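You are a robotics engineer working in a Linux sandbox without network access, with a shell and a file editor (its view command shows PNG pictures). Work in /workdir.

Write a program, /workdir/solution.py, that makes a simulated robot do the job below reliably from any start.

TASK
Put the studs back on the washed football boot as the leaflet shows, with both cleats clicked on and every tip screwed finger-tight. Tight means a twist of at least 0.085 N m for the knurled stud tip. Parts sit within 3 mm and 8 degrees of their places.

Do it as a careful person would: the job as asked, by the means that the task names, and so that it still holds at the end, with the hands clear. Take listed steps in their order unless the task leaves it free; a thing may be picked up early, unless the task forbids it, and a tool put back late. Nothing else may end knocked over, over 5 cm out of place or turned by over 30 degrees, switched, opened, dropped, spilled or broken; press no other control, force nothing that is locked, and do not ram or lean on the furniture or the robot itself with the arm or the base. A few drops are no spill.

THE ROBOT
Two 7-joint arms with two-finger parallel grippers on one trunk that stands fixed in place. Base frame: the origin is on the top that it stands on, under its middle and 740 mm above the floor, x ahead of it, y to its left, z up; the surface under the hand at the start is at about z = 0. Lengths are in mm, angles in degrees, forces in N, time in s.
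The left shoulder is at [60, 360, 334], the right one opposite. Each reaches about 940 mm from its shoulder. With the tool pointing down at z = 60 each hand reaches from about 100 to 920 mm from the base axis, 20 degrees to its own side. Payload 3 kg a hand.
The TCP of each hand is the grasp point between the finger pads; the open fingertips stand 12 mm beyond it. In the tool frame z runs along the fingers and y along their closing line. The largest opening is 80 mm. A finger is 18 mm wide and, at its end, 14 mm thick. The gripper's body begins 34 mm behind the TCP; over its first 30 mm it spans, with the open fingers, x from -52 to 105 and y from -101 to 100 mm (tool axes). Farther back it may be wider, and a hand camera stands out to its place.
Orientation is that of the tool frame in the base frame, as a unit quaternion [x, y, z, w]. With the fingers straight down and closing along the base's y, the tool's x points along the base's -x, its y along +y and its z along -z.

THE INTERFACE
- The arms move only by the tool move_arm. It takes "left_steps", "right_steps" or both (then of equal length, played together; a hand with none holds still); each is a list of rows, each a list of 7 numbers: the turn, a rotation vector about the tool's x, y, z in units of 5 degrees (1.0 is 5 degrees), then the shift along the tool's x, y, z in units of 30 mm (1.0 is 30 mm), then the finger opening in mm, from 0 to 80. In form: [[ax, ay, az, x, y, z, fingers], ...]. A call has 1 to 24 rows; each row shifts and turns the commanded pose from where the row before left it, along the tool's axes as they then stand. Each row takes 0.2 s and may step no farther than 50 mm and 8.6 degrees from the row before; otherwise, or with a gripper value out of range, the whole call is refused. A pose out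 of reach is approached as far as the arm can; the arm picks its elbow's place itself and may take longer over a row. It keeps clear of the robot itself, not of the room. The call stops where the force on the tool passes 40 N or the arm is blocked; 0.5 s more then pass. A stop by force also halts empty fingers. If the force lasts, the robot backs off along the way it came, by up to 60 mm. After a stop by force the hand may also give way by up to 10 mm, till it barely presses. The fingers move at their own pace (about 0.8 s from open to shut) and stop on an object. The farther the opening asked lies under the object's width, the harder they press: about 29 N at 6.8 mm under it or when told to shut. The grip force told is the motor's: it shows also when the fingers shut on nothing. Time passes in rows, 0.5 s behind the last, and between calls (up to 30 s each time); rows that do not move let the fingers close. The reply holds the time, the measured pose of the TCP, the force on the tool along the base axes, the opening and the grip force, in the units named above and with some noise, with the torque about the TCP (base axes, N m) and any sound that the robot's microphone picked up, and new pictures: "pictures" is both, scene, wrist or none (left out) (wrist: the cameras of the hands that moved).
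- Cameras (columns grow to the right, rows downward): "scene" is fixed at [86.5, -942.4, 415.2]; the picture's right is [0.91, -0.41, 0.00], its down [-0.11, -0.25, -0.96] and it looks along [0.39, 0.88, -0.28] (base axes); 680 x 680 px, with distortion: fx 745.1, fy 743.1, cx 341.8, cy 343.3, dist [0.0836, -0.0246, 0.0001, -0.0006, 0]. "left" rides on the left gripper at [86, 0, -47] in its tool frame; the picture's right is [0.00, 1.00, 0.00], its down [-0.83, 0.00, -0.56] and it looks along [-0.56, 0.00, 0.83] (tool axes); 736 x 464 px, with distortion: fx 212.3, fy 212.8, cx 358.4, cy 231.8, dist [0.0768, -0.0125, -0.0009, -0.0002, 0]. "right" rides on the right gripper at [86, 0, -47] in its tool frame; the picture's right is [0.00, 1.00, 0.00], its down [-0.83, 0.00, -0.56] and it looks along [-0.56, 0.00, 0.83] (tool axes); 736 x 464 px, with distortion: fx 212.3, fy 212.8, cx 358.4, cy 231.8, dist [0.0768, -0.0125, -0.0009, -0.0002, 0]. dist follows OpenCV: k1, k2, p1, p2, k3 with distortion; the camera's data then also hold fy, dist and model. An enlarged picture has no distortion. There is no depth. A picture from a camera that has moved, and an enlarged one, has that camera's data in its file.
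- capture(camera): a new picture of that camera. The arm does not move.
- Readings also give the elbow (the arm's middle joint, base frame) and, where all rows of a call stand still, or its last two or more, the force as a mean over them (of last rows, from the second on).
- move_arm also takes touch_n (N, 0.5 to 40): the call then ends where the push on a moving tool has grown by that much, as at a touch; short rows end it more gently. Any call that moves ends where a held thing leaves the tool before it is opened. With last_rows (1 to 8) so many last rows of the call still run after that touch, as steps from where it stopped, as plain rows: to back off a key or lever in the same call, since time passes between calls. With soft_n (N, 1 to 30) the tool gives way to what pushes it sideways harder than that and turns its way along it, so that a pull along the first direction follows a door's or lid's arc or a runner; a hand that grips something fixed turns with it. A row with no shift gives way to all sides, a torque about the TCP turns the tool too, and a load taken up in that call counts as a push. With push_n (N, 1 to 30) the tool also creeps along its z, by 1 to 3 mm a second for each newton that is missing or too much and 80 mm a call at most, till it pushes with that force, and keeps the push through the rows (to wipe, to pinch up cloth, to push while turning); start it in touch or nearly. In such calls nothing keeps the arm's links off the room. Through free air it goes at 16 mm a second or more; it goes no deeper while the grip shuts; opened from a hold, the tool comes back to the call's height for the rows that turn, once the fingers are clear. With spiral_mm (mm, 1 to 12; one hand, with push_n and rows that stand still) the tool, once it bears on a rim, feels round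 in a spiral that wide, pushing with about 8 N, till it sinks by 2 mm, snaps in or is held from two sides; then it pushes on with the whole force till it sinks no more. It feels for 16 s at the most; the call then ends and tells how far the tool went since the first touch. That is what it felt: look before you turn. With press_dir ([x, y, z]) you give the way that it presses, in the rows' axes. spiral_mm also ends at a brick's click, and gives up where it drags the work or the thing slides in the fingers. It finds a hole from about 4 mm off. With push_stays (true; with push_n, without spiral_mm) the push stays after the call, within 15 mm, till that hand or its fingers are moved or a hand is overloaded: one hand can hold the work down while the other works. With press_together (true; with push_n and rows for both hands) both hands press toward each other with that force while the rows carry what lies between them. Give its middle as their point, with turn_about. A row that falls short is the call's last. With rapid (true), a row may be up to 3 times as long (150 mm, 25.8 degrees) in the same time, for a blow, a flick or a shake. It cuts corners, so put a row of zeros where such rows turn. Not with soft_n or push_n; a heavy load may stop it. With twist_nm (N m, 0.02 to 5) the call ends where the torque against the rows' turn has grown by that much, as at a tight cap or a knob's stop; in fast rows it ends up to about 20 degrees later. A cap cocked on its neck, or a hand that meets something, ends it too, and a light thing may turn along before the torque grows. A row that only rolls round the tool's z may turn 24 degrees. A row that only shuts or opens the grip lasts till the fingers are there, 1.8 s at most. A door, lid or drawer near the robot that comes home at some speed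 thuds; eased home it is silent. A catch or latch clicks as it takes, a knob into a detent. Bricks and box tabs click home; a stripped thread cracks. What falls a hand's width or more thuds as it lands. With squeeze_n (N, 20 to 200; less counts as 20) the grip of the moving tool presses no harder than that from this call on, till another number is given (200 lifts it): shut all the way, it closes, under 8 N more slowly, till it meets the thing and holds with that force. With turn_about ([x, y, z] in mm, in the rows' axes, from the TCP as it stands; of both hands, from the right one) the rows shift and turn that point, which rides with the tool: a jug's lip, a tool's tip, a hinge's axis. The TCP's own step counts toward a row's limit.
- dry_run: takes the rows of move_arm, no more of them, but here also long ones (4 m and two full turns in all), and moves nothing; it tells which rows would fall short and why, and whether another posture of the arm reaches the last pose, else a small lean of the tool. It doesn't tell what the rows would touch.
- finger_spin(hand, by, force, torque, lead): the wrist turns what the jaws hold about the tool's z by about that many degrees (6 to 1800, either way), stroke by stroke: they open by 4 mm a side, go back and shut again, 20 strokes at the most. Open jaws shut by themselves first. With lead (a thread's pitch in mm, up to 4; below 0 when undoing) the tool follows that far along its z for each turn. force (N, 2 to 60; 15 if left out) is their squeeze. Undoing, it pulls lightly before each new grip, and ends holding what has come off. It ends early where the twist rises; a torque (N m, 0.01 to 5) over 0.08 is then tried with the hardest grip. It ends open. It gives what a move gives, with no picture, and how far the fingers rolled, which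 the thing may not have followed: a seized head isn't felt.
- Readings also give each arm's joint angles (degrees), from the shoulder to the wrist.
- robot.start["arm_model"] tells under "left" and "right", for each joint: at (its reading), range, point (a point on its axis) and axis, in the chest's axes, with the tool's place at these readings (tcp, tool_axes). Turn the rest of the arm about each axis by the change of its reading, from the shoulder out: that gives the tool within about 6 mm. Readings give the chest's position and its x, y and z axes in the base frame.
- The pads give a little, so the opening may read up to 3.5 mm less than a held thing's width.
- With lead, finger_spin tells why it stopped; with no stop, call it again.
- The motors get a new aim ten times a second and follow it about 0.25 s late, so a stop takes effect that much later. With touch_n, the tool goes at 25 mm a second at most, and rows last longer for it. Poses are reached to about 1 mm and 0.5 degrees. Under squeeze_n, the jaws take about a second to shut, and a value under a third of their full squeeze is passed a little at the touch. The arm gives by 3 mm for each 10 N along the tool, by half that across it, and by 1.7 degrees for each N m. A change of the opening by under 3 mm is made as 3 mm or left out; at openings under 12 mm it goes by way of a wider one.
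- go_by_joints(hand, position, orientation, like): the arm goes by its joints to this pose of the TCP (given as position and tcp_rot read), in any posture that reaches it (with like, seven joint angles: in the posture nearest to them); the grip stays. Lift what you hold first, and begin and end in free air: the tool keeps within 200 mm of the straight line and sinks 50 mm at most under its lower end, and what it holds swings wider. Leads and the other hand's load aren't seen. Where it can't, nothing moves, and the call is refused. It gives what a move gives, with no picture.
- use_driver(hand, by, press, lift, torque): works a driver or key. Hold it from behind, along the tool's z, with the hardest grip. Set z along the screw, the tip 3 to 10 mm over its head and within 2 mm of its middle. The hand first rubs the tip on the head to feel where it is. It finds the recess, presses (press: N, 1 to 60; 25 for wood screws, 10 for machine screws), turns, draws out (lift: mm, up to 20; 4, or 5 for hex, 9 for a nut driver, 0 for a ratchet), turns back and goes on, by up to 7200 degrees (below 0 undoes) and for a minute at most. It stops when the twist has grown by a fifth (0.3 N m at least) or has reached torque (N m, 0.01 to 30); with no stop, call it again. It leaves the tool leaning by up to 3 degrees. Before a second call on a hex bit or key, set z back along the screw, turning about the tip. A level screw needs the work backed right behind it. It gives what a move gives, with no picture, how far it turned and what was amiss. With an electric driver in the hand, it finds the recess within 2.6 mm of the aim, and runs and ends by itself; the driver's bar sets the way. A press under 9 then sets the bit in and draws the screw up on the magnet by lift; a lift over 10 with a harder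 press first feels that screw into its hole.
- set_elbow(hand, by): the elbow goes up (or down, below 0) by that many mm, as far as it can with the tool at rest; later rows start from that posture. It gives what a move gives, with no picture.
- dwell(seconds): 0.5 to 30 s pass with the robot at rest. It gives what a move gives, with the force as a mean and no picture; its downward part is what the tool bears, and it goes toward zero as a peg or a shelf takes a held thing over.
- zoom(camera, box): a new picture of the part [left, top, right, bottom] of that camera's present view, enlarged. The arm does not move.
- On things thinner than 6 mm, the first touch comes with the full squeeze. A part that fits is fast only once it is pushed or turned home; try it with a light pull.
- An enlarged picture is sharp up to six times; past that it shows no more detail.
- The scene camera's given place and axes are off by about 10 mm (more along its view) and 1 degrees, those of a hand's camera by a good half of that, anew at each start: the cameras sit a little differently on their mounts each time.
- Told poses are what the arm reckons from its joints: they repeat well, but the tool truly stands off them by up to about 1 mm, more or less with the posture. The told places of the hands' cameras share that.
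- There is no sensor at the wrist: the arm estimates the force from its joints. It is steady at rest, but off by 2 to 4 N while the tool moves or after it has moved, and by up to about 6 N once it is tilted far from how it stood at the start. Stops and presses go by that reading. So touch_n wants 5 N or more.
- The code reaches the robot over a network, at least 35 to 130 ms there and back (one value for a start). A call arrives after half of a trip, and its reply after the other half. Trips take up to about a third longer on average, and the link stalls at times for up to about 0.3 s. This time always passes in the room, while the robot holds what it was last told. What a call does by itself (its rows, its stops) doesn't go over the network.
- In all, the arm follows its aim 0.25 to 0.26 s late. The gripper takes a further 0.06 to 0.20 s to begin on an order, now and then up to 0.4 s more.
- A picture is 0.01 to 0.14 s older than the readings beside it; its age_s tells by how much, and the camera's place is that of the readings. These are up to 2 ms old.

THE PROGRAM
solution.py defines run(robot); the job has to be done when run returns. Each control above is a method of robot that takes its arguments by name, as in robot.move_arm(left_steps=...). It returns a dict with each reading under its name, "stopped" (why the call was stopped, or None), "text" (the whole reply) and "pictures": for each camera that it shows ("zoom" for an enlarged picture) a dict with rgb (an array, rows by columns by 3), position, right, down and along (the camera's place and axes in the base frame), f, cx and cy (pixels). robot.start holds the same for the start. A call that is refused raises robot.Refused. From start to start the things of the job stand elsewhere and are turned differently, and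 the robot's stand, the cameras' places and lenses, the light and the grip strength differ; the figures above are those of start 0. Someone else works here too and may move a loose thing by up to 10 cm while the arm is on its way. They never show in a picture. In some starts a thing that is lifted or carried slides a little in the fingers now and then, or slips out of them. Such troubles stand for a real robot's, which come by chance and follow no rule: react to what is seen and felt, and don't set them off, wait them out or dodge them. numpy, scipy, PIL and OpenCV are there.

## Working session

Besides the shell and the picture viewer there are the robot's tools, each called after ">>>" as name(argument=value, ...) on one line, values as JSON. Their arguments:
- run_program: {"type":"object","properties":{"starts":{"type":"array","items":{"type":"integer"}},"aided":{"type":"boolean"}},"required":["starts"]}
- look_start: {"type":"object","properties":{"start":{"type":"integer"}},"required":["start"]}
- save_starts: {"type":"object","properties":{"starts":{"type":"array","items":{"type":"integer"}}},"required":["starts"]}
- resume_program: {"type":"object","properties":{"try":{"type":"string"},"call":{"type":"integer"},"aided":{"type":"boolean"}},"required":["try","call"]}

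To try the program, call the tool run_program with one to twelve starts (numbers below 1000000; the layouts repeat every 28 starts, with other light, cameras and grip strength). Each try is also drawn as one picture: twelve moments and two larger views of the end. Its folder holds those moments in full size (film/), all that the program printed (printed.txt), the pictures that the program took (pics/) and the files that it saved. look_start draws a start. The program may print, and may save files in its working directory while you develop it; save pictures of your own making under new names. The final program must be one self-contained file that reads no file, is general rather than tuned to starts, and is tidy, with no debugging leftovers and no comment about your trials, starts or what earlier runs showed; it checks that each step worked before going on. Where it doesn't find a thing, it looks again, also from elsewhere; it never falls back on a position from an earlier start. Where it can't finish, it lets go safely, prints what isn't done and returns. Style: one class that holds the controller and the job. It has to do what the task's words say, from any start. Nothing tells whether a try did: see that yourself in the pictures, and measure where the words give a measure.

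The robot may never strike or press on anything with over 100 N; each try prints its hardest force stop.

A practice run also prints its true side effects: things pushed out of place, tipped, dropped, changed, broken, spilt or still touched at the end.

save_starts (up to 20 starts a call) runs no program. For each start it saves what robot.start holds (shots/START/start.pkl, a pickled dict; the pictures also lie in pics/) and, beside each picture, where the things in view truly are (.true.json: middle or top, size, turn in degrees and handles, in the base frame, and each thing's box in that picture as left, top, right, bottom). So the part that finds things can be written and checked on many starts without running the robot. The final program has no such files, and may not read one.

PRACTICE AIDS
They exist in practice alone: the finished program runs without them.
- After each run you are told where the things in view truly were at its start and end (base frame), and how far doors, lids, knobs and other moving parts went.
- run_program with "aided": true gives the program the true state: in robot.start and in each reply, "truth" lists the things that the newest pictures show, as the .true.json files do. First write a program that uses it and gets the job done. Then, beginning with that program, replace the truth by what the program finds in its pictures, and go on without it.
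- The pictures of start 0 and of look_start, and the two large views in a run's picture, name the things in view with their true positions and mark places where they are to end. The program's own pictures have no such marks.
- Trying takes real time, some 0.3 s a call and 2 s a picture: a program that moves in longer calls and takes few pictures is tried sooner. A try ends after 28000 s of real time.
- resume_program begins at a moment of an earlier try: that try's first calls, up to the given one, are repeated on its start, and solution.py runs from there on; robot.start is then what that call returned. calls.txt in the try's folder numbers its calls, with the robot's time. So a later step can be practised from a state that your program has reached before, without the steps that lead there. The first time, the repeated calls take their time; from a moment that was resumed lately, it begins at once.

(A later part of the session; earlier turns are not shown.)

View /workdir/v/a.png

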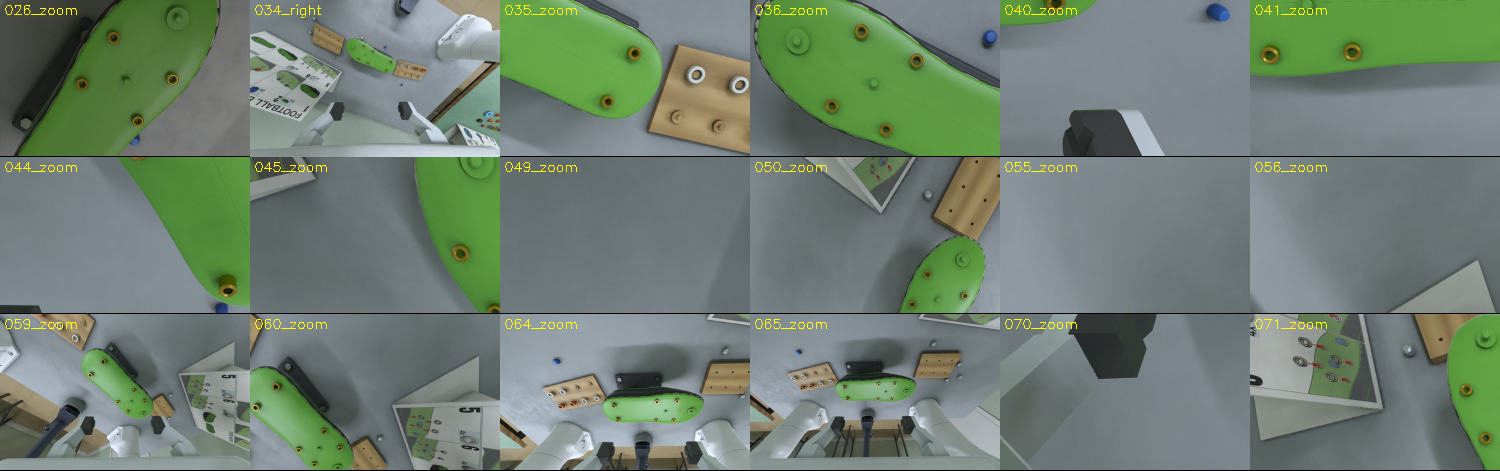

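```bash
cd /workdir && sed -n 1,420p job.py
```

```text
"""Puts the cleats, collars and tips back on a football boot that stands sole up.

Lengths are in mm, angles in degrees; places are in the base frame unless a name says otherwise.
"""
import itertools

import cv2
import numpy as np
from scipy.optimize import least_squares, minimize
from scipy.spatial.transform import Rotation

HANDS = ("left", "right")
UP = np.array([0.0, 0.0, 1.0])

# The arms: link offsets in each link's own axes, and the signs that mirror the left arm's joints.
UPPER_ARM = np.array([82.5, 0.0, 316.0])
FOREARM = np.array([-82.5, 0.0, 384.0])
WRIST = np.array([-88.0, 0.0, 207.0])
MIRROR = {"left": np.array([-1, 1, -1, 1, -1, 1, -1]), "right": np.ones(7)}
FINGERTIP = 12.0
PARKED = np.array([-35.0, -35, 0, 115, 0, 100, -30])
# Balls (x, y, z, radius) that enclose a hand with its camera, in the tool frame.
PALM = np.array([[0, y, z, 48] for y in (-65, 0, 65) for z in (-60, -110)]
                + [[0, -35, -10, 32], [0, 35, -10, 32], [90, 0, -67, 24], [50, 0, -80, 24]], float)

# The leaflet: the lean of its face, and its green drawings as (across, up the face, half width, half height).
LEAFLET_LEAN = np.radians(63.0)
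DRAWINGS = np.array([[152, 197, 46, 19], [58, 182, 48, 27], [-67, 174, 37, 23], [-173, 170, 24, 23],
                     [134, 51, 68, 30], [32, 39, 38, 27], [-53, 74, 48, 20], [-151, 68, 47, 16]])

# The wooden boards: length, width and height, and the level that parts stand on.
BOARDS = {"peg board": (200, 100, 12, 16), "block": (150, 100, 18, 18)}

# The boot, from its middle, with the heel toward +y: seats, and (y, half width, underside) of its body.
BUSHES = np.array([[-21, 91, 150.0], [21, 91, 150.0], [-28, -5, 146.4], [28, -5, 146.4],
                   [-29, -50, 146.4], [29, -50, 146.4]])
PEGS = np.array([[0, -27, 147.3], [-3, -90, 147.3]])
SOLE = 141.0
BOOT_BODY = np.array([[-130, 2, 105], [-120, 23, 103], [-100, 38, 96], [-70, 46, 85], [-45, 48, 75], [-10, 43, 52],
                      [10, 41, 40], [80, 39, 42], [100, 37, 42], [115, 28, 44], [125, 14, 70], [130, 2, 100]], float)

BOLTS = np.array([[x, y, 12] for x in (-38, 38) for y in (-9, 119)])
RIM = 1.1

# The leaflet's steps, in their order.
STEPS = [(kind, seat) for kind, seats in (("cleat", PEGS), ("orange", BUSHES[:2]), ("tip", BUSHES[:2]),
                                          ("white", BUSHES[2:]), ("tip", BUSHES[2:])) for seat in seats]
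NAMES = {"cleat": "cleat", "orange": "orange collar", "white": "white collar", "tip": "tip"}
# Screwing: the thread's pitch, the twist that is asked for (N m), and the last joint's angles over a stroke.
PITCH = 0.8
TIGHT = 0.1
STROKE = {"left": (65, -165), "right": (-165, 65)}
# Tilts of the tool for grips at the table, and places to look down on, from the boot's middle.
TILTS = (0, 14, -14, 26, -26, -32, 36, 44, 47)
LOOKOUTS = [np.array([[-100, 0], [70, 250], [120, 0], [70, -250]]),
            np.array([[-90, 170], [170, 150], [170, -150], [-90, -170]]),
            np.array([[20, 430], [230, 380], [300, 100], [20, -430]])]

# The parts: (radius, height) outlines about their middles; the tilts at which they can rest; the height of the
# body that the pads take; how far above a standing part's foot the fingertips stay; the opening that they read.
SHAPES = {
    "cleat": {"profile": np.array([[0, -1], [3.2, -1], [3.2, -7], [7, -7], [7, 0.6], [4.3, 7], [0, 7]]),
              "tilts": (0, 90, 113, 180), "grip": -3.0, "fingertips": 1.5, "width": 12.8},
    "orange": {"profile": np.array([[5.5, -4.3], [6.2, -5], [8.3, -5], [8.95, -4.3], [8.95, 4.3], [8.3, 5], [6.2, 5],
                                    [5.5, 4.3]]),
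               "tilts": (0, 90), "grip": 0.0, "fingertips": 2.0, "width": 16.7},
    "white": {"profile": np.array([[5.5, -2.8], [6.2, -3.5], [8.3, -3.5], [8.95, -2.8], [8.95, 2.8], [8.3, 3.5],
                                   [6.2, 3.5], [5.5, 2.8]]),
              "tilts": (0, 90), "grip": 0.0, "fingertips": 1.3, "width": 16.7},
    "tip": {"profile": np.array([[0, -8], [2.45, -8], [2.45, -2.5], [6.85, -2.5], [6.85, 5.5], [4.4, 8], [0, 8]]),
            "tilts": (0, 51, 90, 135, 180), "grip": 1.5, "fingertips": 6.8, "width": 12.6},
}


class Trouble(Exception):
    """A step did not work."""


class BootJob:
    """The controller of both arms and the job."""

    def __init__(self, robot):
        self.robot = robot
        self.state = robot.start
        model = robot.start["arm_model"]
        self.shoulder = {h: np.add(robot.start["chest position"], model[h]["point"][1]) for h in HANDS}
        self.limits = {h: np.array(model[h]["range"], float) for h in HANDS}
        self.opening = dict.fromkeys(HANDS, 80.0)
        self.mount = {h: np.zeros(6) for h in HANDS}
        self.lens = {h: self.lens_in_tool(h) for h in HANDS}
        self.tint = {h: np.ones(3, np.float32) for h in HANDS}
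        self.sole = {}
        self.boot = None
        self.leaflet = None
        self.boards = {}
        self.loose = []
        self.done = {}
        self.held = dict.fromkeys(HANDS)
        self.inside = dict.fromkeys(HANDS)
        self.shell = self.gripper_shell()

    # ------------------------------------------------------------------ geometry

    @staticmethod
    def turn(axis, degrees):
        """Rotation matrices about the axis 0, 1 or 2, for an angle or an array of angles."""
        angle = np.radians(np.asarray(degrees, float))
        i, j = (axis + 1) % 3, (axis + 2) % 3
        matrix = np.zeros(angle.shape + (3, 3))
        matrix[..., axis, axis] = 1
        matrix[..., i, i] = matrix[..., j, j] = np.cos(angle)
        matrix[..., j, i] = np.sin(angle)
        matrix[..., i, j] = -np.sin(angle)
        return matrix

    def attitude(self, yaw, tilt=0.0):
        """The tool pointing down, turned by yaw and tilted about its closing line (above 0 lifts the camera)."""
        return self.turn(2, yaw) @ self.turn(1, 180 + tilt)

    @staticmethod
    def unit(vector):
        return vector / np.maximum(np.linalg.norm(vector, axis=-1, keepdims=True), 1e-9)

    @staticmethod
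    def angle_between(first, second):
        return np.degrees(Rotation.from_matrix(first.T @ second).magnitude())

    # ------------------------------------------------------------------ kinematics

    def links(self, hand, joints):
        """Places of elbow, wrist and TCP, and the axes of each link, for rows of joint angles."""
        angles = np.atleast_2d(joints) * MIRROR[hand]
        axes = list(itertools.accumulate((self.turn(2 - k % 2, angles[:, k]) for k in range(7)), np.matmul))
        elbow = self.shoulder[hand] + axes[2] @ UPPER_ARM
        wrist = elbow + axes[3] @ FOREARM
        return elbow, wrist, wrist + axes[5] @ WRIST, axes

    def postures(self, hand, place, axes, margin=5.0):
        """Rows of joint angles that reach a pose, found for a fine series of angles of the last joint."""
        last = np.arange(-209.0, 209.0, 1.5)
        sixth = axes @ self.turn(2, -last)
        reach = place - sixth @ WRIST - self.shoulder[hand]
        upper, fore = np.linalg.norm(UPPER_ARM), np.linalg.norm(FOREARM)
        straight = np.arctan2(UPPER_ARM[0], UPPER_ARM[2]) - np.arctan2(FOREARM[0], FOREARM[2])
        found = []
        with np.errstate(invalid="ignore"):
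            bend = np.degrees(straight + np.arccos(((reach ** 2).sum(1) - upper ** 2 - fore ** 2) / (2 * upper * fore)))
            in_fourth = self.turn(1, -bend) @ UPPER_ARM + FOREARM
            in_sixth = np.einsum("nji,nj->ni", sixth, reach)
            sine = np.degrees(np.arcsin(-in_sixth[:, 1] / in_fourth[:, 0]))
            for roll in (sine, 180 - sine):
                pitch = np.degrees(np.arctan2(in_fourth[:, 0] * np.cos(np.radians(roll)), in_fourth[:, 2])
                                   - np.arctan2(in_sixth[:, 0], in_sixth[:, 2]))
                third = sixth @ self.turn(1, -pitch) @ self.turn(2, -roll) @ self.turn(1, -bend)
< truncated lines 202-213 >
..., a rolled forearm and joints near their limits count."""
        joints = np.atleast_2d(joints)
        low, high = self.limits[hand].T
        room = np.minimum(joints - low, high - joints)
        near = (np.clip(1 - room / [25, 25, 25, 14, 25, 25, 30], 0, None) ** 2).sum(1)
        return (joints[:, 2] / 70) ** 2 + (joints[:, 4] / 70) ** 2 + 4 * near

    def follow(self, hand, joints, poses):
        """The postures that carry one posture on through nearby poses, or None where a limit is in the way."""
        chain = [joints]
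        low, high = self.limits[hand].T
        for place, goal in poses:
            for _ in range(3):
                elbow, wrist, tcp, axes = self.links(hand, joints)
                hinges = np.array([axes[k][0][:, 2 - k % 2] for k in range(7)]) * MIRROR[hand][:, None]
                levers = tcp - np.vstack([[self.shoulder[hand]] * 3, elbow, wrist, wrist, tcp])
                jacobian = np.c_[np.cross(hinges, levers), 300 * hinges].T
                miss = np.r_[place - tcp[0], 300 * Rotation.from_matrix(goal @ axes[6][0].T).as_rotvec()]
                joints = joints + np.degrees(np.linalg.pinv(jacobian) @ miss)
            if np.linalg.norm(miss) > 1 or (joints < low + 3).any() or (joints > high - 3).any() \
                    or abs(joints - chain[-1]).max() > 15:
                return None
            chain.append(joints)
        return np.array(chain)

    # ------------------------------------------------------------------ clearances

    @staticmethod
    def box_points(low, high, spacing):
        """Points on the faces of a box."""
        counts = [int(np.ceil((b - a) / spacing)) + 1 for a, b in zip(low, high)]
        grid = np.array(list(itertools.product(*map(np.linspace, low, high, counts))))
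        return grid[((grid == low) | (grid == high)).any(1)]

    def gripper_shell(self):
        """Points on the gripper's body, its fittings and its camera, in the tool frame."""
        body = self.box_points([-1, -102, -104], [1, 102, -34], 14)
        body = np.vstack([np.c_[share * np.interp(body[:, 2], [-104, -34], [30, 20]), body[:, 1:]][
            (abs(share) == 1) | (body[:, 2] == -34) | (abs(body[:, 1]) == 102)] for share in (-1, -0.33, 0.33, 1)])
        camera = self.box_points([-13, -14, -13], [13, 14, 13], 13) @ self.turn(1, 34) + [91.5, 0, -67.5]
        rod = np.linspace([30, 0, -90], [80, 0, -68], 5)
        flange = [[45 * np.cos(a), 45 * np.sin(a), z] for a in np.radians(range(0, 360, 20)) for z in (-107, -125, -143, -160)]
        return np.unique(np.vstack([body, camera, rod, flange, self.box_points([-53, -17, -81], [-31, 17, -45], 12),
                                    self.box_points([-42, -91, -145], [42, -45, -108], 23),
                                    self.box_points([-6, 45, -128], [6, 104, -104], 20)]), axis=0)

    def hand_points(self, opening):
        """Points on the whole hand at this opening, in the tool frame."""
        finger = np.vstack([self.box_points([-9, 0, -6], [9, 14.5, FINGERTIP], 9),
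                            self.box_points([-10, 10, -34], [10, 26, -20], 20), [[-10, 21, -13], [10, 21, -13]]])
        finger = finger + [0, opening / 2, 0]
        return np.vstack([self.shell, finger, finger * [1, -1, 1]])

    def arm_balls(self, hand, joints):
        """Balls that enclose the moving links: their middles for each posture, and their radii."""
        elbow, wrist, tcp, axes = self.links(hand, joints)
        shoulder = np.broadcast_to(self.shoulder[hand], elbow.shape)
        layout = [(shoulder, 1, [0, 55, 0], 68), (shoulder, 1, [0, -55, 0], 68), (shoulder, 1, [0, 0, 100], 72),
                  (shoulder, 2, [0, 0, 190], 68), (shoulder, 2, [35, 0, 255], 72),
                  (elbow, 3, [0, 50, 0], 64), (elbow, 3, [0, -50, 0], 64), (elbow, 3, [-55, 0, 65], 72),
                  (wrist, 4, [0, 0, -255], 64), (wrist, 4, [0, 0, -190], 66),
                  *[(wrist, 4, [0, y, z], 50) for y in (-65, 0, 65) for z in (-130, -65)],
                  *[(wrist, 4, [0, y, 0], 50) for y in (-75, -30, 30, 75)],
                  (wrist, 5, [-44, 0, 0], 52), (tcp, 6, [0, 0, -190], 50), (tcp, 6, [0, 0, -235], 50)]
        return (np.stack([origin + axes[link] @ offset for origin, link, offset, _ in layout], axis=1),
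                np.array([radius for *_, radius in layout], float))

    @staticmethod
    def box_distance(points, low, high):
        beyond = np.maximum(np.subtract(low, points), np.subtract(points, high))
        return np.linalg.norm(np.maximum(beyond, 0), axis=-1) + np.minimum(beyond.max(-1), 0)

    @staticmethod
    def rod_distance(points, start, end, radius):
        start, span = np.asarray(start, float), np.subtract(end, start)
        share = np.clip((points - start) @ span / (span @ span), 0, 1)
        return np.linalg.norm(points - start - share[..., None] * span, axis=-1) - radius

    def local(self, points, pose):
        """Points in the frame of a thing that stands on the table at (x, y, yaw)."""
        return (points - [pose[0], pose[1], 0]) @ self.turn(2, pose[2])

    def placed(self, points, pose):
        """Points of a thing's own frame in the base frame."""
        return points @ self.turn(2, -pose[2]) + [pose[0], pose[1], 0]

    def boot_distance(self, points):
        """Distance to the boot and its stand."""
        own = self.local(points, self.boot)
        x, y, z = np.moveaxis(own, -1, 0)
        stations, widths, undersides = BOOT_BODY.T
        slope = np.interp(y, stations, np.gradient(widths, stations))
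        beside = np.maximum((abs(x) - np.interp(y, stations, widths)) / np.hypot(1, slope), abs(y) - stations[-1])
        beside = np.maximum(beside, abs(x) - widths.max())
        over = np.maximum(z - SOLE, 0.85 * (np.interp(y, stations, undersides) - z))
        body = np.hypot(np.maximum(beside, 0), np.maximum(over, 0)) + np.minimum(np.maximum(beside, over), 0)
        return np.minimum.reduce([body, self.box_distance(own, [-50, -22, -20], [50, 132, 8]),
                                  self.box_distance(own, [-45, -16, 0], [45, 126, 13]),
                                  self.box_distance(own, [-12, 48, 0], [12, 82, 60])])

    def stud_distance(self, points):
        """Distance to the space that the studs take up."""
        if self.boot is None:
            return np.full(points.shape[:-1], 99.0)
        return self.box_distance(self.local(points, self.boot), [-38, -100, 140], [38, 100, 164])

    def leaflet_distance(self, points):
        """Distance to the leaflet, taken as a solid wedge whose face rises from the frame's y axis."""
        own = self.local(points, self.leaflet)
        face = own[..., 2] * np.cos(LEAFLET_LEAN) - own[..., 0] * np.sin(LEAFLET_LEAN)
        return np.maximum(face, self.box_distance(own, [0, -212, -20], [200, 212, 267]))

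    def room_distance(self, points):
        """Distance to the tall things: wall, camera mast, arm bases, boot and leaflet."""
        found = [self.rod_distance(points, [-10, 0, 0], [-10, 0, 40], 62),
                 self.box_distance(points, [-125, -30, 80], [68, 30, 112]),
                 self.rod_distance(points, [-20, 0, 110], [-200, 0, 800], 30),
                 self.box_distance(points, [-260, -90, 800], [-50, 90, 1000])]
        if self.boot is not None:
            found += [self.boot[0] + 480 - points[..., 0], self.boot_distance(points),
                      np.maximum(self.boot[1] + 720 - points[..., 1], points[..., 2] - 280)]
        if self.leaflet is not None:
            found.append(self.leaflet_distance(points))
        else:
            found.append(np.maximum(points[..., 2] - 275, 330 - points[..., 0]))
        return np.minimum.reduce(found)

    def base_distance(self, hand, points):
        """Distance to the fixed foot and the column of an arm."""
        x, y, z = self.shoulder[hand]
        return np.minimum(self.rod_distance(points, [x, y, 0], [x, y, z], 70),
                          self.box_distance(points, [x - 155, y - 97, -20], [x + 73, y + 97, 25]))

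    def low_distance(self, points, spare=None):
        """Distance to the boards and to the small parts, but for those at the spared place."""
        found = [np.full(points.shape[:-1], 99.0)]
        for name, pose in self.boards.items():
            half = np.divide(BOARDS[name][:3], [2, 2, 1])
            found.append(self.box_distance(self.local(points, pose), -half, half))
        for part in self.loose:
            if spare is None or np.linalg.norm(part["at"][:2] - spare[:2]) > 9:
                found.append(np.linalg.norm(points - part["at"], axis=-1) - 10.5)
        return np.minimum.reduce(found)

    def hand_clearance(self, places, axes, opening):
        """The least distance of the hand to the tall things and the arm bases, for each pose."""
        points = np.einsum("nij,kj->nki", axes, self.hand_points(opening)) + places[:, None]
        return np.minimum.reduce([self.room_distance(points), *(self.base_distance(h, points) for h in HANDS)]).min(1)

    def arm_clearance(self, hand, joints, partner):
        """The least distance of the arm's links to the room, the robot and the other arm, for each posture."""
        balls, radii = self.arm_balls(hand, joints)
        _, _, tcp, axes = self.links(hand, joints)
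        other = self.other(hand)
        gaps = [(np.minimum.reduce([self.room_distance(balls), balls[..., 2] - 25, self.base_distance(other, balls)])
                 - radii).min(1),
                (self.base_distance(hand, balls[:, 10:]) - radii[10:]).min(1) + 15]
        palm = np.einsum("nij,kj->nki", axes[6], PALM[:, :3]) + tcp[:, None]
        gaps.append(self.ball_gap(palm, PALM[:, 3], balls[:, :5], radii[:5]) + 15)
        gaps.append(self.ball_gap(*self.all_balls(hand, joints), *self.all_balls(other, partner)) - 10)
        return np.minimum.reduce(gaps)

    def all_balls(self, hand, joints):
        """Balls that enclose the arm and its hand."""
        balls, radii = self.arm_balls(hand, joints)
        _, _, tcp, axes = self.links(hand, joints)
        palm = np.einsum("nij,kj->nki", axes[6], PALM[:, :3]) + tcp[:, None]
        return np.concatenate([balls, palm], axis=1), np.r_[radii, PALM[:, 3]]

    @staticmethod
    def ball_gap(first, first_radii, second, second_radii):
        gaps = np.linalg.norm(first[:, :, None] - second[:, None], axis=-1) - first_radii[:, None] - second_radii
        return gaps.min((1, 2))

    def free_air(self, hand, joints):
        """The clearance of arm, hand and load on a journey, for each posture."""
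        _, _, tcp, axes = self.links(hand, joints)
        points = np.einsum("nij,kj->nki", axes[6], self.hand_points(self.opening[hand])[::3]) + tcp[:, None]
        points = np.concatenate([points, (tcp + 24 * axes[6][:, :, 2])[:, None]], axis=1)
        gaps = [self.room_distance(points), self.stud_distance(points), points[..., 2] - 22,
                *(self.base_distance(h, points) for h in HANDS)]
        return np.minimum(np.minimum.reduce(gaps).min(1), self.arm_clearance(hand, joints, self.joints(self.other(hand))))

    # ------------------------------------------------------------------ moves

    @staticmethod
    def other(hand):
        return HANDS[hand == "left"]

    def joints(self, hand):
        return np.array(self.state[f"{hand}_joint angles"], float)

    def pose(self, hand):
        return (np.array(self.state[f"{hand}_position"], float),
                Rotation.from_quat(self.state[f"{hand}_tcp_rot"]).as_matrix())

    def call(self, control, **arguments):
        """Runs a control that moves the robot and keeps its readings."""
        self.state = getattr(self.robot, control)(**arguments)
        return self.state

    def leg_is_free(self, hand, start, end, ends):
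        """Whether a straight line of the joints keeps its distance; near the journey's ends less will do."""
        path = np.linspace(start, end, int(abs(end - start).max() / 3) + 2)
        needed = np.full(len(path), 25.0)
        for joints, clearance in ends:
            needed = np.minimum(needed, clearance - 2 + 0.5 * np.maximum(abs(path - joints).max(1) - 4, 0))
        return bool((self.free_air(hand, path) >= needed).all())

    def route(self, hand, goal):
        """Postures that lead to the goal through free air, by way of raised postures where needed."""
        start = self.joints(hand)
        ends = [(joints, self.free_air(hand, joints)[0]) for joints in (start, goal)]
        if self.leg_is_free(hand, start, goal, ends):
            return [goal]
        nodes = [start, goal]
        for joints in (start, goal):
            _, _, tcp, axes = self.links(hand, joints)
            outward = self.unit((tcp[0] - self.shoulder[hand]) * [1, 1, 0])
            for rise, out in itertools.product((70, 160, 300), (0, 60, -60)):
                options = self.postures(hand, tcp[0] + rise * UP + out * outward, axes[6][0])
                if len(options):
                    nodes.append(options[np.linalg.norm(options - joints, axis=1).argmin()])
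        for share, lean in itertools.product((0, 0.5, 1), (-10, -40)):
            joints = start + share * (goal - start)
            nodes.append(np.array([np.clip(joints[0] + joints[2], -30, 60), lean, 0, 110, 0, 70 - lean, joints[6]]))
        queue, reached = [(0.0, 0.0, [0])], set()
        while queue:
            queue.sort(reverse=True)
            _, length, chain = queue.pop()
            if chain[-1] in reached or len(chain) > 1 and not self.leg_is_free(hand, nodes[chain[-2]], nodes[chain[-1]], ends):
                continue
            if chain[-1] == 1:
                return [nodes[k] for k in chain[1:]]
            reached.add(chain[-1])
            for k in set(range(len(nodes))) - reached:
                further = length + 20 + np.linalg.norm(nodes[k] - nodes[chain[-1]])
                queue.append((further + np.linalg.norm(goal - nodes[k]), further, chain + [k]))
        raise Trouble(f"no free way for the {hand} arm")

    def travel(self, hand, goal):
        """Takes the arm to a posture, in legs short enough to keep to the planned line."""
        start = self.joints(hand)
        for node in self.route(hand, goal):
            legs = int(np.ceil((abs(node - start) / [50, 50, 50, 50, 70, 70, 110]).max()))
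            for joints in np.linspace(start, node, legs + 1)[1:]:
                _, _, tcp, axes = self.links(hand, np.linspace(self.joints(hand), joints, 25)[1:])
                try:
                    self.call("go_by_joints", hand=hand, position=tcp[-1].tolist(), like=joints.tolist(),
                              orientation=Rotation.from_matrix(axes[6][-1]).as_quat().tolist())
                except self.robot.Refused:
                    self.sweep(hand, zip(tcp, axes[6]))
                if self.state["stopped"] or np.linalg.norm(self.pose(hand)[0] - tcp[-1]) > 10:
                    raise Trouble(f"the {hand} arm was held up on its way")
            start = node
```

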